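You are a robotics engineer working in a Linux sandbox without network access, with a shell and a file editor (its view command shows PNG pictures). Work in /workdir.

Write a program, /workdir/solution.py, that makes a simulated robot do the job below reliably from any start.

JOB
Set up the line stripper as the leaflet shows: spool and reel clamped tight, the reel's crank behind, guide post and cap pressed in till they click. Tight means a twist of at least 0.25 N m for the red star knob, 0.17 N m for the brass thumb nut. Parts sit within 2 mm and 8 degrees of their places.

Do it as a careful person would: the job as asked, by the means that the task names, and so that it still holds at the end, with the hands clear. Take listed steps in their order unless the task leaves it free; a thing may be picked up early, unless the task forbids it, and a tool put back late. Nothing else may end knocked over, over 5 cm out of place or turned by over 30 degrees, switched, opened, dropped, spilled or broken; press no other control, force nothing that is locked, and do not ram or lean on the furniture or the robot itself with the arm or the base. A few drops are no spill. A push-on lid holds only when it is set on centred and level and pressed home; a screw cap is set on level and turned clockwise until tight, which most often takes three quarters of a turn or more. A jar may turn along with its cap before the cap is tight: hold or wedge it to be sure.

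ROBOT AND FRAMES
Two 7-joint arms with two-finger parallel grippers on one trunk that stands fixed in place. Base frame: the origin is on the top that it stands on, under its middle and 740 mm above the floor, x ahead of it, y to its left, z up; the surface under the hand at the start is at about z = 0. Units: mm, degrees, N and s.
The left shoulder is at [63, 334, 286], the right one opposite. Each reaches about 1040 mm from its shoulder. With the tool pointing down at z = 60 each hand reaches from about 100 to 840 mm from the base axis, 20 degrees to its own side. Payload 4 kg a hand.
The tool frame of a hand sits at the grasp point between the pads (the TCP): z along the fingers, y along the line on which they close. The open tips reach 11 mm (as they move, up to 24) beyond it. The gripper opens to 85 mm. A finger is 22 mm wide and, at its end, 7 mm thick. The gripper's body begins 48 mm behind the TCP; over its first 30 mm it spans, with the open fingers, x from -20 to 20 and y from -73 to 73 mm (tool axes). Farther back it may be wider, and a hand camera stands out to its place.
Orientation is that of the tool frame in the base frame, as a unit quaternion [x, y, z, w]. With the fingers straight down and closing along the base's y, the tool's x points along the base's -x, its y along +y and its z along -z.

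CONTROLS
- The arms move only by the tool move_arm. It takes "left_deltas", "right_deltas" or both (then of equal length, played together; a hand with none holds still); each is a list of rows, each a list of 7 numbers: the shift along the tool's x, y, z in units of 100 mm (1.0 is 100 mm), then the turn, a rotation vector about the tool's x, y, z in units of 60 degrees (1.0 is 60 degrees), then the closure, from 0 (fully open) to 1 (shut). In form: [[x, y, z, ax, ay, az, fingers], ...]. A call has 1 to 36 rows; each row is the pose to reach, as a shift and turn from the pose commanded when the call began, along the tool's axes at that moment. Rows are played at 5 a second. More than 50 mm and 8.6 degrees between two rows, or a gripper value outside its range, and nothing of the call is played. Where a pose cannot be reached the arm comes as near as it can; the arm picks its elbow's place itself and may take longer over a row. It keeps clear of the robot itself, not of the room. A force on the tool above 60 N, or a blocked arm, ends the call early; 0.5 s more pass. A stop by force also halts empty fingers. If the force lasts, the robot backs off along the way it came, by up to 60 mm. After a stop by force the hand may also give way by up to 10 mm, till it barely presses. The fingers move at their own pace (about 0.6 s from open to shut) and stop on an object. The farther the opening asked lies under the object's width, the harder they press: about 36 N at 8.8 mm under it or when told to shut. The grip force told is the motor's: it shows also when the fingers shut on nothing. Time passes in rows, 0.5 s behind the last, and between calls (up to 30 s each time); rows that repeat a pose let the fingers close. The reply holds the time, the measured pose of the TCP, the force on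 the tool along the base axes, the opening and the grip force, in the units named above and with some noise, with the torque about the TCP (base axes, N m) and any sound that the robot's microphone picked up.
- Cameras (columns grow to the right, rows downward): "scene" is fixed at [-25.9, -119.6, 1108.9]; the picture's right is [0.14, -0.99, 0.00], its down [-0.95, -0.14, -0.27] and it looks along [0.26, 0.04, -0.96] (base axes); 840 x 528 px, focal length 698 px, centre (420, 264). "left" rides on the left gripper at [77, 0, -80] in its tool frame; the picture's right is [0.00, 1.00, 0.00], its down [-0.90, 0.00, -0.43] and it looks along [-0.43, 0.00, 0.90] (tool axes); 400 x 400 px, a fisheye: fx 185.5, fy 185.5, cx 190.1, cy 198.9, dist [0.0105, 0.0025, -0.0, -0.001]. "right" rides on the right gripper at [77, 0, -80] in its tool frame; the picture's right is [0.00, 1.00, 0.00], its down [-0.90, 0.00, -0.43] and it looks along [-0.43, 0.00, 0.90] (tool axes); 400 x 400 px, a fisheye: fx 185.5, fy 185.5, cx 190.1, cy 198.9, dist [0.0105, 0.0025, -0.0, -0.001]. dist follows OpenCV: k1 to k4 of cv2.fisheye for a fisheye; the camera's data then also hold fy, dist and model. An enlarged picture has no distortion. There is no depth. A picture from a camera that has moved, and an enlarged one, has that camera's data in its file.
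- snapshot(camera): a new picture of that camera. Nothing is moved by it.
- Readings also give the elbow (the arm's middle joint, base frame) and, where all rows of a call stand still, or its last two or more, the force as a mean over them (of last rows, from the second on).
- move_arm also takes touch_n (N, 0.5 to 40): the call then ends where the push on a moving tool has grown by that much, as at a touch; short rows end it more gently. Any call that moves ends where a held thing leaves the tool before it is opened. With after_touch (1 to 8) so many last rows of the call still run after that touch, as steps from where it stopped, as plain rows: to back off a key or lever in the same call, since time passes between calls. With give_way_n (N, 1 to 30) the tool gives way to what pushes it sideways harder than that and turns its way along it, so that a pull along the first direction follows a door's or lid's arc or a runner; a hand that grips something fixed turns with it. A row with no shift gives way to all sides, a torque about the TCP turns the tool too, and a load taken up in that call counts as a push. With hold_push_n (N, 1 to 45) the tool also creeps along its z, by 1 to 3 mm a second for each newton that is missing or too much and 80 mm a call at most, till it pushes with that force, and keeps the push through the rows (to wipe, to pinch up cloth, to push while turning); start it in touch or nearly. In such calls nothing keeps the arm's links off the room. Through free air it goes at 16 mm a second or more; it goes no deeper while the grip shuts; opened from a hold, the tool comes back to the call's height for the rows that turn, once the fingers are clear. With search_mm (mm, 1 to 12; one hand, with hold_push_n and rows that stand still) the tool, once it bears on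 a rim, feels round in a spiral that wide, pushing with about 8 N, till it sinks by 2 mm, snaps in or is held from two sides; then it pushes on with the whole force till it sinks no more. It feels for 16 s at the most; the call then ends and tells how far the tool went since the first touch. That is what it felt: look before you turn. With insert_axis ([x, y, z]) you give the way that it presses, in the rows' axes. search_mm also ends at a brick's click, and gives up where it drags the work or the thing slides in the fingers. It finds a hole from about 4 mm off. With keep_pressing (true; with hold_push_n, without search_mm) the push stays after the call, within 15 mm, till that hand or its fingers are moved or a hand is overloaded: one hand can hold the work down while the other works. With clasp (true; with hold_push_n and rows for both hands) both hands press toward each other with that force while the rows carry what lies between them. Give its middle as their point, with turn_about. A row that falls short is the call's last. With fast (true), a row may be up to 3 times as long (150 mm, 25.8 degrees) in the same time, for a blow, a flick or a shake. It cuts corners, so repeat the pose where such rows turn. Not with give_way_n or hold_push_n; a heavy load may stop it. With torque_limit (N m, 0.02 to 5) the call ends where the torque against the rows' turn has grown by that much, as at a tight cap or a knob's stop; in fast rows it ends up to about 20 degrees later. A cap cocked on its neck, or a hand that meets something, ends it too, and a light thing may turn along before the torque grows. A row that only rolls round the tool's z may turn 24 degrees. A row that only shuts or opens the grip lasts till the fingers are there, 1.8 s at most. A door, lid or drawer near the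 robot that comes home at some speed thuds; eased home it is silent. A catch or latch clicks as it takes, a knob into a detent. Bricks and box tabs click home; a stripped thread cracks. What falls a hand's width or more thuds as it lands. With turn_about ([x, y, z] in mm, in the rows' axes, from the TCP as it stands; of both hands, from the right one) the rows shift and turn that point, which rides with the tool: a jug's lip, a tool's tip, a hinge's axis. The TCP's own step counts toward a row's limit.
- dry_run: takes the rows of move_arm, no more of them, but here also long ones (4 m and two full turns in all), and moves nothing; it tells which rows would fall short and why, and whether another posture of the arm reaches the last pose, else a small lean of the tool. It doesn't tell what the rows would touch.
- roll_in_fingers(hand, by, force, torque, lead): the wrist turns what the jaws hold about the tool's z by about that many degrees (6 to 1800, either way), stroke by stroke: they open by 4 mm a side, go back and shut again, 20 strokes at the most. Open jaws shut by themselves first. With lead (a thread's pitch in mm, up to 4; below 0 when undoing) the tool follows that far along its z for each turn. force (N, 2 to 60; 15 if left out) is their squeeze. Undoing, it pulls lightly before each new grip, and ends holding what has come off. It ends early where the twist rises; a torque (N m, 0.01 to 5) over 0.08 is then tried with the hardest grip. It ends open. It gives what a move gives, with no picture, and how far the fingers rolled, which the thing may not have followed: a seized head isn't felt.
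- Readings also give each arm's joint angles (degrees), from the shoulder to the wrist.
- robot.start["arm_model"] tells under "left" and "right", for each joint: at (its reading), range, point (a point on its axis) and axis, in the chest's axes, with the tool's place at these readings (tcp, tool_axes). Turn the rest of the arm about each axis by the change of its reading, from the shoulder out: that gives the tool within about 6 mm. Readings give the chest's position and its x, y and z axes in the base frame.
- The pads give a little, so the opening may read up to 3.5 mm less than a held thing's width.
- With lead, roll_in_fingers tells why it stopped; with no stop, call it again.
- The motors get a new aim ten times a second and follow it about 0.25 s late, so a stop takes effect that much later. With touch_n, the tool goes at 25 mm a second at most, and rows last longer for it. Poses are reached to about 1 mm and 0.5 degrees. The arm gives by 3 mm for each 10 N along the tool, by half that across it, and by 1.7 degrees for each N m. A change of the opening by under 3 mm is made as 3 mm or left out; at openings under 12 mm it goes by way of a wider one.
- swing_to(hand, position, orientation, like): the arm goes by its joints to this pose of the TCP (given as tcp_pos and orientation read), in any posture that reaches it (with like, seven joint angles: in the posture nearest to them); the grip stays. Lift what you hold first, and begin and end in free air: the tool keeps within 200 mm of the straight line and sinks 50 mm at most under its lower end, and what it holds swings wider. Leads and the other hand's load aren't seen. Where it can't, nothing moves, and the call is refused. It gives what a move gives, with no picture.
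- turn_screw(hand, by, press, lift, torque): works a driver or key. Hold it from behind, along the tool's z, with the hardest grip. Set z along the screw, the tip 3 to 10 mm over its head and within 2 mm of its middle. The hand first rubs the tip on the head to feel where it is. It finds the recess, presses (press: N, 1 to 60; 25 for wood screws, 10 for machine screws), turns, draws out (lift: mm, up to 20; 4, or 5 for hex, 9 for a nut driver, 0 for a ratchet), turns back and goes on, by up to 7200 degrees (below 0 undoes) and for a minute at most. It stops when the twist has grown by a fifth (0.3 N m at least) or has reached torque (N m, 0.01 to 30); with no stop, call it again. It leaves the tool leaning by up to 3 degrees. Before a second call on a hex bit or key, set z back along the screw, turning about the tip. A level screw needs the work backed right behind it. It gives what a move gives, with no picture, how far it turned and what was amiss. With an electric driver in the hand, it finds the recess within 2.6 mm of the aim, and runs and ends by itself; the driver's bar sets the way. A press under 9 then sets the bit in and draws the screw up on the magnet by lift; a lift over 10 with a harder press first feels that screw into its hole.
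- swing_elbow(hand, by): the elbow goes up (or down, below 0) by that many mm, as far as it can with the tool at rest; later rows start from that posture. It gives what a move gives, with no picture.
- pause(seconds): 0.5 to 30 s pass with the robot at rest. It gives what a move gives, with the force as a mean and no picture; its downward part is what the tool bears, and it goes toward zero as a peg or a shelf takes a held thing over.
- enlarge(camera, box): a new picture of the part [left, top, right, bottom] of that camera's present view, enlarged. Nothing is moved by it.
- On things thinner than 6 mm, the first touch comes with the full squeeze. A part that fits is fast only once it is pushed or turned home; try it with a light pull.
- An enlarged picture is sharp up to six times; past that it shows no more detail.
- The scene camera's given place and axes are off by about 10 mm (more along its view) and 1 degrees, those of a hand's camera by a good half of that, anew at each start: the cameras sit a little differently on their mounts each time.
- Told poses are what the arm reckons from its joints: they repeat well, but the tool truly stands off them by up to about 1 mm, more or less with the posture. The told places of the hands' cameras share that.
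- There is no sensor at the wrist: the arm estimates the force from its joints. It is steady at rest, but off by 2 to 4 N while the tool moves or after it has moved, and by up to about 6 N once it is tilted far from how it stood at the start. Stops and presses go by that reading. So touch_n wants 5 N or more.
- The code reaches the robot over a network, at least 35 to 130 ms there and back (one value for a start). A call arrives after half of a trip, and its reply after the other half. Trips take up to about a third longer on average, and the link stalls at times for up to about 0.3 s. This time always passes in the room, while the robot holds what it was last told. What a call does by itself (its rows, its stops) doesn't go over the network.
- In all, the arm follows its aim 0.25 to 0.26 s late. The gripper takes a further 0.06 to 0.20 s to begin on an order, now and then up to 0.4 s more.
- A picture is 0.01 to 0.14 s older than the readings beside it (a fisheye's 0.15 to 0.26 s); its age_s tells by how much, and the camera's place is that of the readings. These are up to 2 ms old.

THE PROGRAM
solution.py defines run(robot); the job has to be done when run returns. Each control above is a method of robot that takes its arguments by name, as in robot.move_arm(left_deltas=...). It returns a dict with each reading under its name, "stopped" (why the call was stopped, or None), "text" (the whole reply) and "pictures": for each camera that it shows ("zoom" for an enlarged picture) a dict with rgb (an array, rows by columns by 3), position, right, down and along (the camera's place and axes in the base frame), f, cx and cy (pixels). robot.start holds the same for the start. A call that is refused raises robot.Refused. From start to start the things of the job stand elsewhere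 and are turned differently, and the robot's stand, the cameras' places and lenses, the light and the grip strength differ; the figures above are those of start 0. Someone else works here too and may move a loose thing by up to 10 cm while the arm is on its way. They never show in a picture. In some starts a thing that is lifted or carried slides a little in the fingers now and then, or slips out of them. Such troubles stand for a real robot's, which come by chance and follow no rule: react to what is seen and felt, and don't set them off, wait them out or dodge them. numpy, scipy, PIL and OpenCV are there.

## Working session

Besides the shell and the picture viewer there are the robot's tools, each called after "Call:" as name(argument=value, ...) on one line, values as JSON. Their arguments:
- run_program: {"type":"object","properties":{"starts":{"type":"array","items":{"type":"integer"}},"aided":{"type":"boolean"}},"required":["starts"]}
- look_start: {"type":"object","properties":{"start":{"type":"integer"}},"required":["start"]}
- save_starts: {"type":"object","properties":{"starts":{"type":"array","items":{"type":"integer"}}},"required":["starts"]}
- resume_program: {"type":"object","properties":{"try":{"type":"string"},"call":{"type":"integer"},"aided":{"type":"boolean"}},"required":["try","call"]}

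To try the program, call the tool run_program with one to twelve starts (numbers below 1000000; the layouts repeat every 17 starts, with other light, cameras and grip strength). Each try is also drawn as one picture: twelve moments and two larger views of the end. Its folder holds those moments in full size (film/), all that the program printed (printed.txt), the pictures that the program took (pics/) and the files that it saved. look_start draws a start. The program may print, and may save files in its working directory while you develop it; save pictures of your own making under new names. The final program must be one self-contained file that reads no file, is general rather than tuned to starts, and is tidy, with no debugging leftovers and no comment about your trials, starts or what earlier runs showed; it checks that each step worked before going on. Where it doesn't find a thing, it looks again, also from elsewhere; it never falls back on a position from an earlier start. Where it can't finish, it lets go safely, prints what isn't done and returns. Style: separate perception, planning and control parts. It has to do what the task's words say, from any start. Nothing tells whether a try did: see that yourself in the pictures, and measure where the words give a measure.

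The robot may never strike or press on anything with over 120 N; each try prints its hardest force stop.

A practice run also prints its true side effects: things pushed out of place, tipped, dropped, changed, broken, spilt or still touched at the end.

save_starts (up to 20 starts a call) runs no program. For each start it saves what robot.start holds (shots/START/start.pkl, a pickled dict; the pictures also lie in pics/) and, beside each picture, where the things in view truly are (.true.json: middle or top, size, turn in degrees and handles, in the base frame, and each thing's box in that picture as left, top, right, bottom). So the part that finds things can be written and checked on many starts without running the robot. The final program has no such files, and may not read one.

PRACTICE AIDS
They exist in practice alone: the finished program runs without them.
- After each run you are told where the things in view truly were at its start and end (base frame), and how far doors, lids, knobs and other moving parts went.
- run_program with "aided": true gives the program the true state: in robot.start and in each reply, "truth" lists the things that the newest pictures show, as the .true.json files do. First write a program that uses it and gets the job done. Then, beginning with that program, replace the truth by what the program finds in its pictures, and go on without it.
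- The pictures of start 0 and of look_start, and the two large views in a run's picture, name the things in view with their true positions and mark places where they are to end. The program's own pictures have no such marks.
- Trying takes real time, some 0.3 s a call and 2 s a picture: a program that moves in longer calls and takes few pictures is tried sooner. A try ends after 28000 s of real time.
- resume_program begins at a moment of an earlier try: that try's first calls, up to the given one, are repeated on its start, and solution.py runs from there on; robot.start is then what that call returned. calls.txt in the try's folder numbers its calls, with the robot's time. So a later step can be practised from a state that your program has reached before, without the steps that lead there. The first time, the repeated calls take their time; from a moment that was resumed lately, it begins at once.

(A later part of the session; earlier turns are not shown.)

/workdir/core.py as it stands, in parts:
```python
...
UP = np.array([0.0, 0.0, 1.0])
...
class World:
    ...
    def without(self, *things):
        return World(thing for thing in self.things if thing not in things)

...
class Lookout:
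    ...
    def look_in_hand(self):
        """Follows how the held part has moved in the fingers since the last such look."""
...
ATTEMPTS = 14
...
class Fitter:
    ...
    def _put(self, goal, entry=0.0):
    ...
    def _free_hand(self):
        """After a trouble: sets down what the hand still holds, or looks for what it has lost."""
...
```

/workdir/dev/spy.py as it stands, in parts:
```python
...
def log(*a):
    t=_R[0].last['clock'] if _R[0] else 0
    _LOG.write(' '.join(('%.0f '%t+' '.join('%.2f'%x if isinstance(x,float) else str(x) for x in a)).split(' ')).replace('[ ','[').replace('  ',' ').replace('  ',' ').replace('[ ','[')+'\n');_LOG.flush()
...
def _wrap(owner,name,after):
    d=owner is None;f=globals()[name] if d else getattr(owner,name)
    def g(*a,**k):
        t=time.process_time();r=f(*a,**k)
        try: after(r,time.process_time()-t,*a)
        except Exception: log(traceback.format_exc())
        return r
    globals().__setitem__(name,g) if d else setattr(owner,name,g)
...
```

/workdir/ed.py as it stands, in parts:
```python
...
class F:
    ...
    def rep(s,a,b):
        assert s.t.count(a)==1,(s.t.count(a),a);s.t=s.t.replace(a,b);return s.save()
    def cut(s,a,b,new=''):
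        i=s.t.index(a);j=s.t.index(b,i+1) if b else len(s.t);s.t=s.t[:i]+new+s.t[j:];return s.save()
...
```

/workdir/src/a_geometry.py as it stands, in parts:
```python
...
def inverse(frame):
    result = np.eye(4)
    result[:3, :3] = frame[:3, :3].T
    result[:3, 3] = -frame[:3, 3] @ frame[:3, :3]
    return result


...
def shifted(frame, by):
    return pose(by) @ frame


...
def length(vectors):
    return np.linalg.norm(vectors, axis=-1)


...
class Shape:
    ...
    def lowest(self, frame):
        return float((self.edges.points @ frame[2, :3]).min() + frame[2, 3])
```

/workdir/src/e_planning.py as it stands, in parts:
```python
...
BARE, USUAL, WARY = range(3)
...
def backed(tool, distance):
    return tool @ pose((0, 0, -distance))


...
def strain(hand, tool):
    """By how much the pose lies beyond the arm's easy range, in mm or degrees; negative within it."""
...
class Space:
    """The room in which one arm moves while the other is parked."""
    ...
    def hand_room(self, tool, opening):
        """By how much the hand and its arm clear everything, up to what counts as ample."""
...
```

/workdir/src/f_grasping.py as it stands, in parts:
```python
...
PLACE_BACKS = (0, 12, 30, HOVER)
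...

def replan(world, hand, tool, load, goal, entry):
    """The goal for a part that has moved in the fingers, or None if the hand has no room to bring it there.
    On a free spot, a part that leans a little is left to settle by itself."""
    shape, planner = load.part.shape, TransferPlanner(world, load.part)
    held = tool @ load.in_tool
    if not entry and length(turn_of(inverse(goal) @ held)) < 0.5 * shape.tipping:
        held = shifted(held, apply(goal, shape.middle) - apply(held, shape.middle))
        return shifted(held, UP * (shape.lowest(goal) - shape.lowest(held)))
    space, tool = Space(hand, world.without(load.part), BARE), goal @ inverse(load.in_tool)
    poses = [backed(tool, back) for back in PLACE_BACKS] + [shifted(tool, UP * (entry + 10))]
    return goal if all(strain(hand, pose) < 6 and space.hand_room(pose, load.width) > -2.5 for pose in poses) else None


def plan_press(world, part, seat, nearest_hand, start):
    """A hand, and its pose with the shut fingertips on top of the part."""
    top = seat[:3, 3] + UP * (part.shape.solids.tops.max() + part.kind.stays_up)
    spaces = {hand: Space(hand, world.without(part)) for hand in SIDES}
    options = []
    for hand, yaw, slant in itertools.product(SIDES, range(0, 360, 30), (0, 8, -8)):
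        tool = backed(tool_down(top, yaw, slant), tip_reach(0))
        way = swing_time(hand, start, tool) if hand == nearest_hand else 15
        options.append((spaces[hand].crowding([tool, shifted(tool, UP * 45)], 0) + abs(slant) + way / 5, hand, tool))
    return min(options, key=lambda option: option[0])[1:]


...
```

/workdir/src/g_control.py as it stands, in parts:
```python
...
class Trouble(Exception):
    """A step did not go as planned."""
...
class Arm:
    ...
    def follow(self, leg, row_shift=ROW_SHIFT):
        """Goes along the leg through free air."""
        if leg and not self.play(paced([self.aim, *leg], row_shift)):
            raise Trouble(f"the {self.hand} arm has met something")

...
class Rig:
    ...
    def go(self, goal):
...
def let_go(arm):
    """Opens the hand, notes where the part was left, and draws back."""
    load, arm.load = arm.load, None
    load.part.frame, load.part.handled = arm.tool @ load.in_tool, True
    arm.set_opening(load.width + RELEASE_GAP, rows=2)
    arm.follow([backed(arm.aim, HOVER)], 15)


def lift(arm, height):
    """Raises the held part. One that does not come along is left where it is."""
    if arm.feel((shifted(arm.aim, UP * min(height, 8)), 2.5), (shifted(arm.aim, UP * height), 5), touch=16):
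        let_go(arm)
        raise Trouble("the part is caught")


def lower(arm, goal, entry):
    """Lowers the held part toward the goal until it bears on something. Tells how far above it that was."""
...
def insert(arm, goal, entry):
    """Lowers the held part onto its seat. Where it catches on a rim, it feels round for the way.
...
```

```bash
cd /workdir && cat src/g_control.py
```

```text
# ======================================================================================
# Control: the arms
# ======================================================================================

ROWS_PER_CALL = 36
ROW_SHIFT, ROW_TURN, ROW_ROLL = 30.0, 8.0, 23.0
TOUCH = 7.0
PROOF_TURN = 4.0        # a stop lets the twist go, so it is measured after turning on by this much


class Trouble(Exception):
    """A step did not go as planned."""


class Dropped(Trouble):
    """The part has left the hand."""


def between(start, end, share):
    step = inverse(start) @ end
    return start @ twist(share * step[:3, 3], share * turn_of(step))


def paced(leg, row_shift):
    """The leg cut into rows, starting and ending gently."""
    steps = [inverse(a) @ b for a, b in zip(leg, leg[1:])]
    marks = np.cumsum([0] + [max(length(step[:3, 3]) / row_shift, length(turn_of(step)) / ROW_TURN) for step in steps])
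    if marks[-1] < 1e-3:
        return []
    count = int(np.ceil(marks[-1] + 1.1))
    speeds = np.r_[0.5, np.ones(count - 2), 0.4]
    places = np.interp(np.cumsum(speeds) * marks[-1] / speeds.sum(), marks, np.arange(len(leg)))
    indices = np.minimum(places.astype(int), len(leg) - 2)
    return [between(leg[index], leg[index + 1], place - index) for index, place in zip(indices, places)]


class Arm:
    """An arm with its latest readings. Its aim is the pose last asked of it, from which rows are counted."""

    def __init__(self, robot, hand):
        self.robot, self.hand = robot, hand
        self.camera = Camera(robot, hand)
        self.opening = FULL_OPENING
        self.load = None
        self.clicked = False
        self._read(robot.start)

    def _read(self, reply, aim=None):
        def reading(name):
            return np.array(reply[f"{self.hand}_{name}"], float)

        self.tool = pose(reading("tcp_pos"))
        self.tool[:3, :3] = Rotation.from_quat(reading("orientation")).as_matrix()
        self.force, self.torque = reading("contact_force"), reading("torque")
        self.width = float(reading("width"))
        self.stopped = reply.get("stopped") or ""
        self.aim = self.tool if self.stopped or aim is None else aim
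        self.clicked |= any(sound in str(reply.get("heard")) for sound in ("snap", "click"))
        if self.load and ("left the tool" in self.stopped or self.width < self.load.width - 5):
            raise Dropped(f"the {self.load.part.kind.name} has slipped out")

    @property
    def solids(self):
        return arm_solids(self.hand, self.tool, self.width)

    def play(self, poses, **options):
        """Goes through the poses, one a row. Tells whether it got to the end."""
        closure = float(np.clip(1 - self.opening / FULL_OPENING, 0, 1))
        for first in range(0, len(poses), ROWS_PER_CALL):
            batch = poses[first:first + ROWS_PER_CALL]
            steps = [inverse(self.aim) @ tool for tool in batch]
            rows = [[*np.r_[step[:3, 3] / 100, turn_of(step) / 60].round(6).tolist(), closure] for step in steps]
            try:
                reply = self.robot.move_arm(**{f"{self.hand}_deltas": rows}, **options)
            except self.robot.Refused as refusal:
                raise Trouble(f"the {self.hand} arm cannot move so: {refusal}") from refusal
            self._read(reply, None if "hold_push_n" in options else batch[-1])
            if self.stopped:
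                return False
        return True

    def rest(self, rows=2, **options):
        return self.play([self.aim] * rows, **options)

    def come_to_rest(self):
        self._read(self.robot.pause(seconds=0.5), self.aim)

    def set_opening(self, opening, rows=1):
        self.opening = min(opening, FULL_OPENING)
        self.rest(rows)

    def follow(self, leg, row_shift=ROW_SHIFT):
        """Goes along the leg through free air."""
        if leg and not self.play(paced([self.aim, *leg], row_shift)):
            raise Trouble(f"the {self.hand} arm has met something")

    def feel(self, *stretches, touch=TOUCH):
        """Goes to each pose at its pace, in mm a row, until it touches something. Tells whether it did."""
        rows = [self.aim]
        for goal, row_shift in stretches:
            rows += paced([rows[-1], goal], row_shift)
        return not self.play(rows[1:], touch_n=touch)

    def swing(self, goal, splits=2):
        """Goes to a pose by the joints, into the posture with the elbow up."""
        joints, side = joints_of(self.hand, goal), SIDES[self.hand]
        like = np.insert(joints, 2, 0) * (-side, 1, 1, 1, side, 1, side)
        try:
            self._read(self.robot.swing_to(hand=self.hand, position=goal[:3, 3].tolist(), like=like.tolist(),
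                                           orientation=Rotation.from_matrix(goal[:3, :3]).as_quat().tolist()), goal)
        except self.robot.Refused as refusal:
            if not splits:
                raise Trouble(f"the {self.hand} arm cannot get there: {refusal}") from refusal
            for stop in (tool_at(self.hand, (joints_of(self.hand, self.tool) + joints) / 2), goal):
                self.swing(stop, splits - 1)
        if self.stopped:
            raise Trouble(f"the {self.hand} arm has met something")


class Rig:
    """Both arms. One works while the other is parked."""

    def __init__(self, robot, world):
        self.world = world
        self.arms = {hand: Arm(robot, hand) for hand in SIDES}
        self.arm = self.arms["left"]

    @property
    def solids(self):
        return joined(arm.solids for arm in self.arms.values())

    @property
    def clicked(self):
        """Whether a click was heard since a part was last taken up."""
        return any(arm.clicked for arm in self.arms.values())

    def forget_clicks(self):
        for arm in self.arms.values():
            arm.clicked = False

    def spread_out(self):
        """Parks both arms from where they are, high above everything."""
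        for hand, arm in self.arms.items():
            arm.swing(parking(hand, self.world))

    def use(self, hand):
        if hand != self.arm.hand:
            self.park()
            self.arm = self.arms[hand]
        return self.arm

    def park(self):
        self.go(parking(self.arm.hand, self.world))

    def go(self, goal):
        arm = self.arm
        world = self.world.without(arm.load and arm.load.part)
        route = Router(arm.hand, world, arm.width, arm.load, arm.aim, goal).route()
        if not route:
            raise Trouble(f"the {arm.hand} arm has no free way")
        arm.follow(route.up[1:])
        for stop in route.across:
            arm.swing(stop)
        arm.follow(route.down[1:], 15)
        arm.come_to_rest()


# ======================================================================================
# Control: working in contact
# ======================================================================================

def reach_down(arm, tool):
    """Brings the open hand along its fingers to the pose."""
    if arm.feel((backed(tool, 40), 5), (backed(tool, 8), 4), (tool, 2)):
        short = apply(inverse(arm.tool), tool[:3, 3])[2]
        arm.follow([backed(arm.tool, 3)])
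        if short > 2.5:
            raise Trouble("the fingers have landed on something")
    elif length(arm.tool[:3, 3] - tool[:3, 3]) > 2.5:
        raise Trouble("the hand has fallen short")


def grip(arm, transfer):
    tool = transfer.part.frame @ transfer.grasp
    reach_down(arm, tool)
    offset = apply(inverse(arm.tool), tool[:3, 3]) * (1, 0, 1)
    arm.set_opening(0, rows=2)
    if not -4 < arm.width - transfer.width < 2.5:
        raise Trouble(f"the fingers have missed the {transfer.part.kind.name}")
    arm.load = Load(transfer.part, shifted(inverse(transfer.grasp), offset), arm.width, transfer.part.frame)


def squeeze(arm, tool):
    """Shuts the fingers on a part for a moment, and draws back."""
    opening = arm.opening
    reach_down(arm, tool)
    arm.set_opening(0, rows=4)
    arm.set_opening(opening, rows=2)
    arm.follow([backed(tool, HOVER)], 15)


def let_go(arm):
    """Opens the hand, notes where the part was left, and draws back."""
    load, arm.load = arm.load, None
    load.part.frame, load.part.handled = arm.tool @ load.in_tool, True
    arm.set_opening(load.width + RELEASE_GAP, rows=2)
    arm.follow([backed(arm.aim, HOVER)], 15)


def lift(arm, height):
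    """Raises the held part. One that does not come along is left where it is."""
    if arm.feel((shifted(arm.aim, UP * min(height, 8)), 2.5), (shifted(arm.aim, UP * height), 5), touch=16):
        let_go(arm)
        raise Trouble("the part is caught")


def lower(arm, goal, entry):
    """Lowers the held part toward the goal until it bears on something. Tells how far above it that was."""
    tool = goal @ inverse(arm.load.in_tool)
    above = arm.tool[2, 3] - tool[2, 3]
    stretches = [(entry + 5, 4), (max(entry - 28, 5), 1.5), (5, 4), (-8, 1.2)]
    arm.feel(*((shifted(tool, UP * height), pace) for height, pace in stretches if height < above))
    return arm.tool[2, 3] - tool[2, 3]


def insert(arm, goal, entry):
    """Lowers the held part onto its seat. Where it catches on a rim, it feels round for the way.
    Tells whether it got there."""
    for turn in (4, -8):
        if lower(arm, goal, entry) < 2.5:
            return True
        arm.rest(hold_push_n=8, search_mm=4, insert_axis=(-arm.tool[2, :3]).tolist())
        eased = turned_about(shifted(arm.tool, UP * 2.5), goal[:3, 3], turn * (arm.load.part.shape.period == 90))
        arm.play([eased])
        found = eased @ arm.load.in_tool
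        goal = shifted(found, UP * (goal[2, 3] - found[2, 3]))
    return lower(arm, goal, entry) < 2.5


def press_home(arm, tool):
    """Presses with the shut fingers, harder and harder, until it clicks. Tells whether it did."""
    arm.rest()
    unloaded = arm.force[2]
    if not arm.feel((shifted(tool, UP * 5), 5), (shifted(tool, -UP * 9), 1.2)):
        raise Trouble("there is nothing to press")
    for _ in range(14):
        push = arm.force[2] - unloaded
        if arm.clicked or push > 51:
            break
        arm.play([shifted(arm.aim, -UP * (2.0 if push < 40 else 1.0))] * 3)
    arm.play(paced([arm.aim, shifted(tool, UP * 45)], 8))
    return arm.clicked


def screw_rows(tool, axis, start, end, lead, row_turn):
    """Poses of the tool turned clockwise about a vertical axis from one angle to another, following the thread."""
    if tilt_of(tool) < 179.9 or length((axis - tool[:3, 3])[:2]) > 0.05:
        row_turn = min(row_turn, ROW_TURN)
    angles = np.linspace(start, end, int(np.ceil(abs(end - start) / row_turn)) + 1)
    return [shifted(turned_about(tool, axis, -angle), -UP * lead * angle / 360) for angle in angles]


def stroke(arm, kind, axis, strokes, angle, row_turn):
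    """Grips, turns from this angle to the end of the sweep or until the part resists, and opens again.
    Gives the angle reached and the twist that the part bore there."""
    pushing = shifted(strokes.start, -UP)
    rows = screw_rows(pushing, axis, angle, strokes.sweep, kind.lead, row_turn)
    arm.opening, reached = 0, strokes.sweep
    if not arm.play([arm.aim, *rows], torque_limit=0.5):
        reached = (yaw_of(strokes.start @ inverse(arm.tool)) + 90) % 360 - 90 + PROOF_TURN
        arm.play(screw_rows(pushing, axis, reached - PROOF_TURN, reached, kind.lead, 2))
    held = arm.torque[2]
    arm.set_opening(strokes.opening)
    return reached, held - arm.torque[2]


def tighten(arm, kind, axis, strokes, free_turn):
    """Screws a part down stroke by stroke, slowly once the free turn is used up.
    Gives the median twist of the last five strokes, since a single reading is not to be trusted."""
    angle, total, twists = 0.0, 0.0, [0.0] * 5
    reach_down(arm, strokes.start)
    while total < free_turn + 2400 and np.median(twists[-5:]) < 1.1 * kind.tight:
        reached, borne = stroke(arm, kind, axis, strokes, angle, ROW_ROLL if total < free_turn else ROW_TURN)
        twists.append(borne)
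        total += max(reached - angle, 60)
        angle = (reached + 1) % kind.shape.period - 1 if kind.shape.period else 0.0
        if not arm.play(screw_rows(strokes.start, axis, reached, angle, kind.lead, ROW_ROLL)):
            raise Trouble("the hand has met something while turning back")
    arm.follow([backed(arm.aim, HOVER)], 15)
    return np.median(twists[-5:])
```

```bash
cd /workdir && cat src/h_job.py; cat dev/spy.py; cat sum.sh lg.sh ed.py py build.py
```

```text
# ======================================================================================
# The job: looking round
# ======================================================================================

SURVEY_POINTS = ((-155, 450), (145, 450), (145, 150), (-155, 150))    # in the stripper's frame, for the left hand
SEARCH_ORDER = (REEL, SPOOL, POST, KNOB, CAP, PLATE, DISC, CLAMP, NUT, ROLLER)


class Lookout:
    """Moves the cameras about, and keeps the world up to date."""

    def __init__(self, rig):
        self.rig, self.world = rig, rig.world

    def survey(self):
        """Calibrates the cameras and finds the stripper, the furniture and the parts."""
        rig, world, views = self.rig, self.world, []
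        rig.spread_out()
        for hand in SIDES:
            camera = rig.use(hand).camera
            own = camera.wide(rig.solids)
            for tool in calibration_poses(hand):
                if self._try_to_go(tool):
                    own += camera.wide(rig.solids)
            camera.balance = white_balance(own)
            views += own
        rig.park()
        calibrate(views)
        stripper = find_stripper(views)
        if stripper.score < POSSIBLE:
            raise Trouble("the stripper is not to be seen")
        world.things = [Thing(STRIPPER, stripper.frame), Thing(UNSEEN, stripper.frame)]
        world.things.append(Thing(LEAFLET, find_leaflet(stripper.frame, views, TRUNK + world.stripper.solids).frame))
        rig.spread_out()
        views += self._sweep((0, 0, 0))
        calibrate(views)
        world.things = [Thing(STRIPPER, find_stripper(views).frame)]
        world.things.append(Thing(LEAFLET, find_leaflet(world.stripper.frame, views, world.screens).frame))
        world.things += [Thing(board.shape, board.frame) for board in find_boards(self._bench, views, world.screens)]
        for any_attitude, kind in itertools.product((False, True), SEARCH_ORDER):
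            count = self.missing(kind)
            fits = find_parts(kind, count + 2, self._bench, views, world, any_attitude)[:count] if count else []
            world.things += [Thing(kind.shape, found.frame, kind) for found in fits if found.score >= SURE]
        for kind in SEARCH_ORDER:
            self._follow_up(kind, self._bench, views)

    @property
    def _bench(self):
        return apply(self.world.stripper.frame, BENCH)

    def missing(self, kind):
        return sum(other is kind for other, _ in STEPS) - sum(thing.kind is kind for thing in self.world.things)

    def _sweep(self, offset):
        """Wide views of the whole bench."""
        views = []
        for hand in sorted(SIDES, key=lambda hand: hand != self.rig.arm.hand):
            for x, y in SURVEY_POINTS[::-1]:
                point = apply(self.world.stripper.frame, (x, y * SIDES[hand], 0)) + offset
                if self._go_to_see(point, 100, 430, [hand], TRUNK):
                    views += self.rig.arm.camera.wide(self.rig.solids)
        return views

    def _go_to_see(self, point, radius, distance, hands, screens, eyes=()):
        """Brings the camera of one of these hands to where it sees the point. Tells whether it could."""
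        rig = self.rig
        options = {hand: viewpoint(Space(hand, self.world), screens, point, radius, distance, rig.arms[hand].tool, eyes)
                   for hand in hands}
        for hand in sorted(hands, key=lambda hand: options[hand][0] + 8 * (hand != rig.arm.hand)):
            if options[hand][1] is not None:
                rig.use(hand)
                if self._try_to_go(options[hand][1]):
                    return True
        return False

    def _try_to_go(self, tool):
        try:
            self.rig.go(tool)
        except Trouble as trouble:
            print(f"A view is left out: {trouble}.")
            return False
        return True

    def _views_of(self, part, count):
        """Close views of a part from different sides."""
        rig, radius, views = self.rig, part.shape.radius, []
        screens = self.world.without(part).screens
        point = part.middle + UP * (part.solids.tops.max() - part.middle[2]) / 2
        for _ in range(count):
            if self._go_to_see(point, 0.8 * radius, 200 + radius, SIDES, screens, [view.eye for view in views]):
                views.append(rig.arm.camera.close(rig.arm.tool, part.middle, radius + 20, rig.solids))
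        return views

    def _look_for(self, kind, frame):
        """Takes a close look at where a missing part may lie."""
        part = Thing(kind.shape, frame, kind)
        self.world.things.append(part)
        try:
            found = refit(part, self._views_of(part, 3), self.world)
        finally:
            self.world.things.remove(part)
        if found.score >= SURE and not self.world.has_part_at(found.middle):
            self.world.things.append(Thing(kind.shape, found.frame, kind))

    def _follow_up(self, kind, area, views):
        """Goes to each place where these views may show a missing part."""
        for found in find_parts(kind, 4, area, views, self.world, True)[:4] if self.missing(kind) else []:
            if self.missing(kind) and found.score >= POSSIBLE:
                self._look_for(kind, found.frame)

    def search(self, kind):
        """Looks all over the bench for a missing part."""
        missing, views = self.missing(kind), []
        for offset in ((40, 50, 0), (-60, -60, 0)):
            if self.missing(kind) == missing:
                views += self._sweep(offset)
                self._follow_up(kind, self._bench, views)

    def lose(self, part):
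        """Looks for a part round where it was last, then at that very place and the seat below, then everywhere."""
        self.world.things.remove(part)
        kind, around, views = part.kind, part.middle * (1, 1, 0), []
        missing = self.missing(kind)
        for _ in range(3):
            if self._go_to_see(around, 100, 400, SIDES, TRUNK, [view.eye for view in views[::2]]):
                views += self.rig.arm.camera.wide(self.rig.solids)
        self._follow_up(kind, np.clip([around - 250, around + 250], *self._bench), views)
        below = [shifted(seat, UP * kind.stays_up) for seat in self.world.seats(kind)
                 if length(seat[:2, 3] - around[:2]) < 40]
        for frame in [*below, part.frame]:
            if self.missing(kind) == missing:
                self._look_for(kind, frame)
        if self.missing(kind) == missing:
            self.search(kind)

    def inspect(self, part):
        """Measures where the part lies, and gives the views. If it is gone, it is searched for."""
        views = self._views_of(part, 2)
        found = refit(part, views, self.world)
        if found.score < LIKELY:
            self.lose(part)
            raise Trouble(f"the {part.kind.name} was no longer in its place")
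        part.frame = found.frame
        return views

    def recheck(self, part):
        """Measures how a fitted part lies now that another one covers some of it."""
        found = fit(part.shape, part.frame, self._views_of(part, 2), self.world.without(part).screens, 6, LEVEL_MOVES)
        if found.score >= LIKELY:
            part.frame = found.frame

    def confirm(self, part, views):
        """A last look from over the part, just before the hand goes down."""
        rig, world = self.rig, self.world.without(part)
        view = rig.arm.camera.close(rig.arm.tool, part.middle, part.shape.radius + 12, rig.solids)
        found = fit(part.shape, part.frame, [view], world.screens, 3, LEVEL_MOVES)
        if found.score < 0.3 or length(found.middle - part.middle) > 3:
            return False
        part.frame = levelled(fit(part.shape, part.frame, views + [view], world.screens, 2), views + [view], world).frame
        return True

    def look_in_hand(self):
        """Follows how the held part has moved in the fingers since the last such look."""
        arm, load = self.rig.arm, self.rig.arm.load
        shape = load.part.shape
        view = arm.camera.close(arm.tool, apply(arm.tool @ load.in_tool, shape.middle), shape.radius + 10, self.rig.solids)
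        expected = load.seen.frame if load.seen else load.in_tool
        seen = fit_in_hand(shape, expected, arm.tool, view, self.world.without(load.part).screens)
        if seen.score >= LIKELY:
            load.in_tool = slid(load, seen)
            load.seen = seen


def slid(load, seen):
    """The pose of a held part after a look at it. The first look counts only where it clearly differs
    from the plan; later ones count by how they differ from the one before."""
    before = load.seen or Fit(seen.shape, load.in_tool)
    shift, turn = (seen.middle - before.middle) * (1, 0, 1), turn_of(seen.frame @ inverse(before.frame))
    sight = unit(before.middle - CAMERA_PLACE)
    if load.seen:
        shift *= length(np.cross(shift, sight)) > 0.6 or length(shift) > 3
    else:
        shift -= sight * shift[2] / sight[2]
        shift *= np.interp(length(shift), (1.5, 3), (0.3, 1))
    turn *= length(turn) > 1.5 + 30 / seen.shape.radius
    middle = apply(load.in_tool, seen.shape.middle)
    return twist(middle + shift, turn) @ pose(-middle) @ load.in_tool


# ======================================================================================
# The job: the leaflet's steps
# ======================================================================================

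ATTEMPTS = 14


def misfit(part, seat):
    """How far the part is off its seat: sideways, upward and in its attitude."""
    shape, local = part.shape, inverse(seat) @ part.frame
    offset = apply(local, shape.middle) - shape.middle
    if part.kind.reversible and local[2, 2] < 0:
        local = local @ pose(roll=180)
    turned = wrap(yaw_of(local), shape.period) if shape.period and not part.kind.lead else 0
    return length(offset[:2]), offset[2], max(tilt_of(local), abs(turned))


def sits(part, seat, raised=0.0):
    aside, above, angle = misfit(part, seat)
    return aside < 2.5 and -4 < above < raised + 2.5 and angle < 7


class Fitter:
    def __init__(self, robot):
        self.world = World()
        self.rig = Rig(robot, self.world)
        self.lookout = Lookout(self.rig)

    @property
    def undone(self):
        return [kind.name for kind, _ in STEPS[sum(thing.fitted for thing in self.world.things):]]

    def work(self):
        """Does the steps in their order."""
        self.lookout.survey()
        for kind, seat in STEPS:
            self._do_step(kind, self.world.stripper.frame @ seat)
            print(f"The {kind.name} is fitted.")
        for seat in self.world.seats(CLAMP):
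            self._square_up(seat)

    def stand_back(self):
        self._free_hand()
        self.rig.park()

    def _do_step(self, kind, seat):
        for _ in range(ATTEMPTS):
            try:
                self._free_hand()
                if self._advance(kind, seat):
                    return
            except Trouble as trouble:
                print(f"Trying again: {trouble}.")
        raise Trouble(f"the {kind.name} cannot be fitted")

    def _advance(self, kind, seat):
        """Does the next thing that the step needs. Tells whether the step is complete."""
        world, lookout = self.world, self.lookout
        if not world.loose(kind):
            lookout.search(kind)
        if not world.loose(kind):
            raise Trouble(f"no {kind.name} is to be seen")
        part = min(world.loose(kind), key=lambda part: length(part.middle - seat[:3, 3]) + 100 * len(part.missed))
        for other in list(hindrances(world, part, seat)):
            self._clear_away(other)
        views = lookout.inspect(part)
        if sits(part, seat, raised=kind.stays_up + 1):
            part.fitted = self._fasten(part, seat)
            if part.fitted:
                part.frame = shifted(part.frame, -UP * misfit(part, seat)[1])
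            return part.fitted
        transfer = TransferPlanner(world, part).to(seat_target(kind, seat)) or set_aside(world, part, seat)
        if transfer:
            self._carry_out(transfer, views)
        elif not any(self._clear_away(other) for other in crowders(world, part)):
            raise Trouble(f"there is no way to take the {kind.name}")
        return False

    def _clear_away(self, part):
        views = self.lookout.inspect(part)
        transfer = set_aside(self.world, part)
        if transfer:
            self._carry_out(transfer, views)
        return bool(transfer)

    def _carry_out(self, transfer, views):
        self._take(transfer, views)
        self._put(transfer.goal, transfer.target.entry)

    def _take(self, transfer, views):
        part, arm = transfer.part, self.rig.use(transfer.hand)
        tool = part.frame @ transfer.grasp
        missed, part.missed = part.missed, (*part.missed, tool)
        arm.set_opening(transfer.opening)
        self.rig.go(backed(tool, HOVER))
        if not self.lookout.confirm(part, views):
            raise Trouble(f"the {part.kind.name} is not where it was")
        try:
            grip(arm, transfer)
        except Trouble:
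            arm.set_opening(transfer.opening)
            arm.follow([backed(tool, HOVER)], 15)
            raise
        part.missed = missed
        self.lookout.look_in_hand()
        lift(arm, 25)
        self.rig.forget_clicks()

    def _put(self, goal, entry=0.0):
        arm, above = self.rig.arm, shifted(goal, UP * (entry + 20))
        self.rig.go(above @ inverse(arm.load.in_tool))
        for _ in range(2):
            self.lookout.look_in_hand()
            arm.follow([shifted(above, -UP * 10) @ inverse(arm.load.in_tool)], 6)
            if entry:
                arrived = insert(arm, goal, entry)
            else:
                arrived = lower(arm, goal, 0) < 8
            if arrived:
                return let_go(arm)
            lift(arm, (above - arm.tool @ arm.load.in_tool)[2, 3])
        raise Trouble(f"the {arm.load.part.kind.name} does not go down")

    def _free_hand(self):
        """After a trouble: sets down what the hand still holds, or looks for what it has lost."""
        arm = self.rig.arm
        if not arm.load:
            return
        load, part = arm.load, arm.load.part
        part.frame = arm.tool @ load.in_tool
        try:
            arm.rest()
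            self._put(plan_set_down(self.world, arm.hand, arm.tool, load))
        except Dropped:
            arm.load, part.frame = None, arm.tool @ load.in_tool
            arm.set_opening(load.width + RELEASE_GAP)
            arm.follow([drawn_in(arm.hand, shifted(arm.tool, UP * 60))], 15)
            self.lookout.lose(part)

    def _fasten(self, part, seat):
        """Presses or screws a part home that lies on its seat. Tells whether it is fast."""
        if part.kind.clicks:
            return self.rig.clicked or self._press(part, seat)
        return self._screw(part, seat) if part.kind.lead else True

    def _press(self, part, seat):
        rig = self.rig
        hand, tool = plan_press(self.world, part, seat, rig.arm.hand, rig.arm.tool)
        arm = rig.use(hand)
        arm.set_opening(0)
        rig.go(shifted(tool, UP * 25))
        return press_home(arm, tool)

    def _screw(self, part, seat):
        kind, rig = part.kind, self.rig
        strokes = plan_strokes(self.world, part, seat, rig.arm.hand)
        if not strokes:
            raise Trouble(f"there is no room to turn the {kind.name}")
        arm = rig.use(strokes.hand)
        arm.set_opening(strokes.opening)
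        rig.go(backed(strokes.start, HOVER))
        free_turn = 360 * (min(misfit(part, seat)[1], kind.stays_up) - 1.5) / kind.lead - strokes.sweep
        reached = tighten(arm, kind, seat[:3, 3], strokes, free_turn)
        print(f"The {kind.name} has taken a twist of {reached:.2f} N m.")
        part.frame = seat @ pose(yaw=yaw_of(arm.tool @ FINGERS_DOWN))
        self.lookout.inspect(part)
        return reached >= kind.tight and sits(part, seat)

    def _square_up(self, seat):
        """Where a clamp has turned under its nut, a pinch on its ends sets it straight again."""
        clamp = min((thing for thing in self.world.things if thing.kind is CLAMP), key=lambda thing: misfit(thing, seat))
        for _ in range(3):
            self.lookout.recheck(clamp)
            if misfit(clamp, seat)[2] < 4:
                return
            pinch = TransferPlanner(self.world, clamp, seat).to(seat_target(CLAMP, seat))
            if pinch:
                arm = self.rig.use(pinch.hand)
                arm.set_opening(pinch.opening)
                self.rig.go(backed(seat @ pinch.grasp, HOVER))
                squeeze(arm, seat @ pinch.grasp)
        print(f"A {CLAMP.name} stays turned by {misfit(clamp, seat)[2]:.0f} degrees.")


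def run(robot):
    fitter = Fitter(robot)
    for action in (fitter.work, fitter.stand_back):
        try:
            action()
        except Trouble as trouble:
            print(f"Stopped: {trouble}.")
    print(f"Not fitted: {', '.join(fitter.undone)}." if fitter.undone else "The stripper is set up.")
import pickle,time,traceback,sys
_LOG=open('log.txt','w');_R=[None]
np.set_printoptions(precision=1,suppress=True,linewidth=250)
def log(*a):
    t=_R[0].last['clock'] if _R[0] else 0
    _LOG.write(' '.join(('%.0f '%t+' '.join('%.2f'%x if isinstance(x,float) else str(x) for x in a)).split(' ')).replace('[ ','[').replace('  ',' ').replace('  ',' ').replace('[ ','[')+'\n');_LOG.flush()
def print(*a): log('P',*a)
def fs(F,s=None): return f"{(apply(F,s.middle) if s else F[:3,3])} y{yaw_of(F):.1f} t{tilt_of(F):.1f}"
class Spy:
    def __init__(s,robot): s.r=robot;s.pics=[];s.start=robot.start;s.Refused=robot.Refused;s.last=robot.start;s.n=0;s.truth=[];s.arms={};s.events=[];s.known={};s.held=None
    def __getattr__(s,n):
        def f(**k):
            s.n+=1
            if s.last['clock']>2400: raise SystemError('too long')
            try: r=getattr(s.r,n)(**k)
            except s.Refused as e: log('!REFUSED',s.n,n,e,k if n!='move_arm' else '');raise
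            if 'clock' in r and 'left_tcp_pos' in r: s.last=r
            if n=='enlarge':
                z=r['pictures']['zoom'];s.truth=r.get('truth') or []
                for t in s.truth:
                    c=np.array(t['centre']);old=s.known.setdefault(t['name'],[]);many={'parts board':3,'black foot clamp':2,'brass thumb nut':2}.get(t['name'],1)
                    d=[length(c-o) for o in old]
                    if not d or min(d)>4 and len(old)<many: old.append(c)
                    elif min(d)>4:
                        same=[np.array(u['centre']) for u in s.truth if u['name']==t['name']]
                        i=min(range(len(old)),key=lambda i:d[i]+1e4*any(length(u-old[i])<4 for u in same))
                        if t['name']!=s.held: log('M',t['name'],old[i],c)
                        old[i]=c
                s.pics.append(dict(z,rgb=None,call=s.n,hand=k['camera'],truth=r.get('truth'),state={h:(a.tool.copy(),a.width) for h,a in s.arms.items()}));z['call']=s.n
            elif n!='snapshot' and n!='dry_run':
                h=k.get('hand') or ('left' if 'left_deltas' in k else 'right');g=lambda x:np.array(r[h+'_'+x])
                T=pose(g('tcp_pos'));T[:3,:3]=Rotation.from_quat(g('orientation')).as_matrix()
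                who=[x.name for x in traceback.extract_stack()[:-1] if x.name not in('play','rest')][-2:]
                log('c%d'%s.n,h[0],'.'.join(who),len(k.get(h+'_deltas',[])),fs(T@FINGERS_DOWN),'f',g('contact_force').round(),'tq %.2f'%g('torque')[2],'w%.1f g%.0f'%(g('width'),g('gripper_force')),'q3 %.0f'%g('joint angles')[2],'HEARD '+str(r['heard']) if r.get('heard') else '','STOP '+r['stopped'][:100].replace('; the commanded pose is now the measured one','') if r.get('stopped') else '')
            return r
        return f
def _wrap(owner,name,after):
    d=owner is None;f=globals()[name] if d else getattr(owner,name)
    def g(*a,**k):
        t=time.process_time();r=f(*a,**k)
        try: after(r,time.process_time()-t,*a)
        except Exception: log(traceback.format_exc())
        return r
    globals().__setitem__(name,g) if d else setattr(owner,name,g)
def _truth(name,p):
    c=[t for t in _R[0].truth if t['name']==name]
    if not c: return ''
    t=min(c,key=lambda t:length(t['centre']-p));return f"truth {np.array(t['centre'])} y{t['yaw']} t{t['tilt']}"
_NAMES={id(v):k for k,v in list(globals().items()) if isinstance(v,(Shape,Kind))}
def _w(world): return [(_NAMES[id(t.kind or t.shape)],t.frame,t.fitted) for t in world.things]
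def _refit(r,t,part,views,world):
    kind=part.kind
    log('F',kind.name,fs(r.frame,r.shape),'s',r.score,_truth(kind.name,r.middle),[v.call for v in views]);_R[0].events.append(('refit',kind.name,part.frame,[v.call for v in views],_w(world.without(part)),r.frame,r.score,part.handled))
def _hand(r,t,shape,in_tool,tool,view,screens):
    k=[k for k,_ in STEPS if k.shape is shape][0]
    log('H',k.name,'d',r.middle-apply(in_tool,shape.middle),turn_of(r.frame@inverse(in_tool)),'s',r.score,'at',apply(tool,r.middle),_truth(k.name,apply(tool,r.middle)),view.call);_R[0].events.append(('hand',k.name,tool@in_tool,[view.call],tool,tool@r.frame,r.score))
_wrap(None,'refit',_refit);_wrap(None,'fit_in_hand',_hand)
_wrap(None,'find_parts',lambda r,t,k,*a:log('S',k.name,'%.0fs'%t,*[f'{f.middle.round()} {f.score:.2f}' for f in r[:4]]))
_wrap(None,'find_stripper',lambda r,t,*a:log('S stripper',fs(r.frame),r.score))
_wrap(None,'find_leaflet',lambda r,t,*a:log('S leaflet',fs(r.frame),r.score))
_wrap(None,'find_boards',lambda r,t,*a:log('S boards',*[f'{f.middle.round()} {f.score:.2f}' for f in r]))
_wrap(None,'plan_strokes',lambda r,t,*a:log('T strokes',r and (r.hand,fs(r.start@FINGERS_DOWN),r.sweep)))
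_wrap(TransferPlanner,'to',lambda r,t,s,g:log('T',s.part.kind.name,'%.0fs'%t,r and f"{r.hand} {r.cost:.0f} o{r.opening} {fs(s.frame@r.grasp@FINGERS_DOWN)} -> {fs(r.goal@r.grasp@FINGERS_DOWN)}"))
_wrap(Arm,'__init__',lambda r,t,s,robot,h:robot.arms.__setitem__(h,s))
_wrap(View,'__init__',lambda r,t,s,p,*a:setattr(s,'call',p['call']))
_wrap(Lookout,'confirm',lambda r,t,s,p,v:log('C',r,fs(p.frame,p.shape)))
_wrap(None,'grip',lambda r,t,a,tr:setattr(_R[0],'held',tr.part.kind.name))
def _dump(*a):
    R=_R[0];pickle.dump(dict(pics=R.pics,events=R.events,cams={h:(a.camera.correction,a.camera.balance) for h,a in R.arms.items()}),open('run.pkl','wb'))
def _state(r,t,s,*a):
    _R[0].events.append(('state',_R[0].n,_w(s.world),s.rig.arm.hand));log('STATE',_R[0].n);_dump()
_ds=Fitter._do_step
def _ds2(s,*a):
    try: _ds(s,*a)
    except Exception:
        log('!FAILED',traceback.format_exc()[-600:]);s._free_hand()
    if _R[0].last['clock']>2200: raise SystemError('too long')
Fitter._do_step=_ds2;ATTEMPTS=7
_wrap(Fitter,'_do_step',_state);_wrap(Lookout,'survey',_state)
_run=run
def run(robot):
    _R[0]=Spy(robot);t0=time.time();log('wall',time.strftime('%X'))
    try: _run(_R[0])
    except Exception: log('!EXC',traceback.format_exc())
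    _dump();log('P wall',time.strftime('%X'),time.time()-t0)
# usage: sh sum.sh RUN  -> compact progress of each start
for d in runs/$1_start*; do echo "== $d"; grep -E '^[0-9]+ (P|M|!)' $d/log.txt | sed -E 's/ P / /; s/The [a-z]+ [a-z-]+ ([a-z]+) is fitted\./+\1/; s/Trying again: (the )?//; s/The [a-z]+ [a-z]+ ([a-z]+) has taken a twist of/tw/; s/ N m\.//; s/Traceback.*//; s/(silver drive|cream take-up|black clamp|red star|steel guide|brass guide|blue roller|small braid|black foot|brass thumb) //g' | awk '{t=$1;$1="";if($0==p){n++}else{if(n>1)printf "x%d",n; printf " |%s%s",t,$0;n=1};p=$0} END{print ""}' | sed -E "s,swing_to it found[^|]*,,g" | cut -c1-${2:-900}; done
# usage: sh lg.sh RUN START T0 T1 [pattern]
awk -v a=$3 -v b=$4 '$1+0>=a && $1+0<=b' runs/$1_start$2/log.txt | grep -v "go.swing\|go.follow" | grep -E "${5:-.}" | sed -E 's/stopped( in row [0-9]+)? \((left|right) hand\): (the )?//; s/force on the tool changed.*/touch/; s/; the comm.*//; s/(silver drive|cream take-up|black clamp|red star|steel guide|brass guide|blue roller|small braid|black foot|brass thumb) //g; s/\. /  /g; s/\.\]/]/g; s/ +/ /g; s/ \]/]/g' | cut -c1-190
import glob
class F:
    def __init__(s,n): s.p=glob.glob(f'/workdir/src/{n}_*.py')[0] if len(n)==1 else n;s.t=open(s.p).read()
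    def rep(s,a,b):
        assert s.t.count(a)==1,(s.t.count(a),a);s.t=s.t.replace(a,b);return s.save()
    def cut(s,a,b,new=''):
        i=s.t.index(a);j=s.t.index(b,i+1) if b else len(s.t);s.t=s.t[:i]+new+s.t[j:];return s.save()
    def add(s,t): s.t+=t;return s.save()
    def save(s): open(s.p,'w').write(s.t);return s
#!/bin/sh
# rebuilds core.py (not solution.py) and runs a dev script
cd /workdir; python3 -c "
import glob
open('core.py','w').write('\n'.join(open(f).read() for f in sorted(glob.glob('src/*.py'))))"
import sys,glob
extra=sys.argv[1:]
text='\n'.join(open(f).read() for f in sorted(glob.glob('src/*.py')))
for f in extra: text+='\n\n'+open(f).read()
open('solution.py','w').write(text)
open('core.py','w').write('\n'.join(open(f).read() for f in sorted(glob.glob('src/*.py'))))
```

```bash
cd /workdir && cat > tmp/e.py <<'EOF'
from ed import F
F('f').cut('def replan(','def plan_press(','''def can_place(world, hand, load, goal, entry):
    """Whether the hand still has room to bring the part to its goal, now that it may have moved in the fingers."""
    space, tool = Space(hand, world.without(load.part), BARE), goal @ inverse(load.in_tool)
    way = [backed(tool, back) for back in PLACE_BACKS] + [shifted(tool, UP * (entry + 10))]
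    return all(strain(hand, stop) < 4 and space.hand_room(stop, load.width) > (-2.5 if entry else 0) for stop in way)


''')
F('h').cut('    def _put(','    def _free_hand(','''    def _put(self, goal, entry=0.0):
        """Brings the held part onto its seat, which has an entry height, or onto a free spot."""
        arm, load = self.rig.arm, self.rig.arm.load
        shape, name = load.part.shape, load.part.kind.name
        self.rig.go(shifted(goal, UP * (entry + 20)) @ inverse(load.in_tool))
        for _ in range(2):
            self.lookout.look_in_hand()
            if not can_place(self.world, arm.hand, load, goal, entry):
                if entry:
                    raise Trouble(f"the {name} has moved too far in the fingers")
                goal = shifted(arm.held, UP * (shape.lowest(goal) - shape.lowest(arm.held)))
            arm.follow([shifted(goal, UP * (entry + 10)) @ inverse(load.in_tool)], 6)
            if insert(arm, goal, entry) if entry else lower(arm, goal, 0) < 8:
                return let_go(arm)
            lift(arm, entry + 20 + (goal - arm.held)[2, 3])
        raise Trouble(f"the {name} does not go down")

''').rep('''        part.frame = arm.tool @ load.in_tool
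        try:''','''        part.frame = arm.held
        try:''').rep('arm.load, part.frame = None, arm.tool @ load.in_tool','part.frame, arm.load = arm.held, None').rep(
'''        shift *= np.interp(length(shift), (1.5, 3), (0.3, 1))
    turn *= length(turn) > 1.5 + 30 / seen.shape.radius
''','''        shift *= np.interp(length(shift), (1.5, 3), (0.3, 1))
    turn *= length(turn) > 1.5 + (30 if load.seen else 90) / seen.shape.radius
''')
F('g').rep('''    def play(self''','''    @property
    def held(self):
        """The pose of the part in the hand."""
        return self.tool @ self.load.in_tool

    def play(self''').rep('''    load, arm.load = arm.load, None
    load.part.frame, load.part.handled = arm.tool @ load.in_tool, True
''','''    load = arm.load
    load.part.frame, load.part.handled, arm.load = arm.held, True, None
''')
F('dev/spy.py').rep(';ATTEMPTS=7','').rep("s.last['clock']>2400","s.last['clock']>3600").rep("['clock']>2200","['clock']>3300").rep("def _dump(*a):","""def _cp(r,t,world,hand,load,goal,entry):
    space, tool = Space(hand, world.without(load.part), BARE), goal @ inverse(load.in_tool)
    way = [backed(tool, back) for back in PLACE_BACKS] + [shifted(tool, UP * (entry + 10))]
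    log('R' if r else 'P noroom',load.part.kind.name,entry,max(strain(hand,s) for s in way),float(min(space.hand_room(s,load.width) for s in way)))
_wrap(None,'can_place',_cp)
_wrap(Router,'_detour',lambda r,t,s:log('P detour','%.0fs'%t,r and len(r.across)))
def _dump(*a):""")
EOF
PYTHONPATH=. python3 tmp/e.py; cat dev/plan.py dev/rr.py dev/drops.py; sh lg.sh 021 17 0 5000 | grep -n "no free way" | head -2
```

```text
from dev.data import *
FU=pickle.load(open('tmp/furn.pkl','rb'));FI=pickle.load(open('tmp/fits.pkl','rb'))
def world_of(n):
    S,L,B=FU[n];w=World([Thing(STRIPPER,S),Thing(LEAFLET,L)]+[Thing(s,f) for s,f in zip((WIDE_BOARD,WIDE_BOARD,NARROW_BOARD),B)])
    T=pickle.load(open(sorted(glob.glob('runs/01[45]_start%d/shots.pkl'%n))[-1],'rb'))['truth']
    for t in T:
        if t['name'] in KINDS:
            k=KINDS[t['name']];F=true_frames(t)[0]
            for m,u,I,G,sc in FI:
                if m==n and u==t and (t['tilt']>2 or k is REEL): F=G
            w.things.append(Thing(k.shape,F,k))
    return w
def job(n):
    w=world_of(n);s=f'{n}:';t00=time.time();at={h:parking(h,w) for h in SIDES}
    def do(tr):
        nonlocal s
        pick=tr.part.frame@tr.grasp;pl=tr.goal@tr.grasp;direct=tr.target.entry>0
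        s+=f" {'' if direct else '*'}{tr.part.kind.name.split()[-1][:4]}:{tr.hand[0]}{tr.cost:.0f}"
        a,b=(round(180-tilt_of(x)) for x in (pick,pl))
        if a or b: s+=f'({a},{b})'
        if tr.opening-tr.width<10: s+='n'
        if not Space(tr.hand,w).route(at[tr.hand],backed(pick,HOVER),tr.opening): s+=' NOROUTE1'
        if not Space(tr.hand,w.without(tr.part)).route(shifted(pick,UP*25),shifted(pl,UP*(tr.target.entry+20)),tr.width,Load(tr.part,inverse(tr.grasp))): s+=' NOROUTE2'
        tr.part.frame=tr.goal
        if not Space(tr.hand,w).route(backed(pl,HOVER),at[tr.hand],tr.width+7): s+=' NOROUTE3'
        return direct
    for k,seat in STEPS:
        seat=w.stripper.frame@seat
        for it in range(5):
            part=min(w.loose(k),key=lambda p:length(p.middle-seat[:3,3]))
            for o in list(hindrances(w,part,seat)):
                tr=set_aside(w,o)
                if tr: do(tr)
                else: s+=' NOCLEAR '+o.kind.name
            tr=TransferPlanner(w,part).to(seat_target(k,seat)) or set_aside(w,part,seat)
            if tr is None: s+=f' {k.name.split()[-1]} NONE';break
            if do(tr): break
        part.frame=seat;part.fitted=True
        if k.lead:
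            st=plan_strokes(w,part,seat,tr and tr.hand)
            s+=' NOSTROKE' if st is None else f'/{st.hand[0]}{st.sweep},{180-tilt_of(st.start):.0f}'
    print(s,f'{time.time()-t00:.0f}s',flush=True)
if __name__=='__main__': pmap(job,[int(a) for a in sys.argv[1:]] or ALL)
# replay helpers for spy runs
from dev.data import *
import core
class Run:
    def __init__(s,run,start):
        s.dir=f'runs/{run:03d}_start{start}';D=pickle.load(open(s.dir+'/run.pkl','rb'));s.events=D['events'];s.cams={}
        for h,(c,b) in D['cams'].items():
            k=s.cams[h]=Camera.__new__(Camera);k.hand=h;k.correction=c;k.balance=b
        files=sorted(glob.glob(s.dir+'/pics/*_zoom.png'),key=lambda f:int(f.split('/')[-1].split('_')[0]))
        s.pics={p['call']:(p,f) for p,f in zip(D['pics'],files)}
    def view(s,call):
        p,f=s.pics[call];v=View(dict(p,rgb=cv2.imread(f)[:,:,::-1]),s.cams[p['hand']],joined(arm_solids(h,*x) for h,x in p['state'].items()));v.pic=p;v.call=call;return v
    def ev(s,what,name=''): return [e for e in s.events if e[0]==what and name in str(e[1])]
def world_from(w):
    W=World()
    for n,f,fitted in w:
        o=getattr(core,n);W.things.append(Thing(o.shape,f,o,fitted) if isinstance(o,Kind) else Thing(o,f))
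    return W
from dev.plan import *
CASES=[(SPOOL,90,0),(SPOOL,163,0),(SPOOL,180,0),(KNOB,180,0),(KNOB,90,30),(POST,90,0),(ROLLER,90,0),(CAP,90,0),(CAP,180,0),(NUT,180,0),(NUT,90,0),(NUT,38,0),(CLAMP,90,90),(CLAMP,90,0),(PLATE,90,0),(REEL,90,-90),(REEL,72,0),(REEL,65,90)]
def job(a):
    k,tilt,spin=CASES[a[0]];yaw=a[1];w=world_of(0);seat=w.seats(k)[0]
    for kk,se in STEPS:
        if kk is k: break
        p=w.loose(kk)[0];p.frame=w.stripper.frame@se;p.fitted=True
    part=w.loose(k)[0];F=pose((135 if k is not REEL else 420,-190,0),yaw,tilt)@pose(yaw=spin)@pose(-k.shape.middle)
    if k is REEL: w=w.without(*w.loose(NUT))
    else: F=shifted(F,(235,-10,0)) if k is not SPOOL else shifted(F,(290,-5,0));w=w.without(*[t for t in w.loose() if t is not part and length(t.middle-(400,-200,0))<100])
    part.frame=shifted(F,-UP*k.shape.lowest(F));part.frame=shifted(part.frame,(50*(k not in(SPOOL,REEL)),0,0));s='';t0=time.time()
    for it in range(4):
        tr=TransferPlanner(w,part).to(seat_target(k,seat)) or set_aside(w,part,seat)
        if not tr: s+=' NONE';break
        s+=f" {tr.hand[0]}{tr.cost:.0f}({180-tilt_of(part.frame@tr.grasp):.0f},{180-tilt_of(tr.goal@tr.grasp):.0f})";part.frame=tr.goal
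        if tr.target.entry: break
    print(k.name.split()[-1],tilt,spin,yaw,s,f'{time.time()-t0:.0f}s',flush=True)
if __name__=='__main__': pmap(job,[(i,y) for i,c in enumerate(CASES) if len(sys.argv)<2 or c[0].name.split()[-1] in sys.argv for y in (20,130)])
270:972 P A view is left out: the left arm has no free way.
271:972 P Trying again: the left arm has no free way.
```

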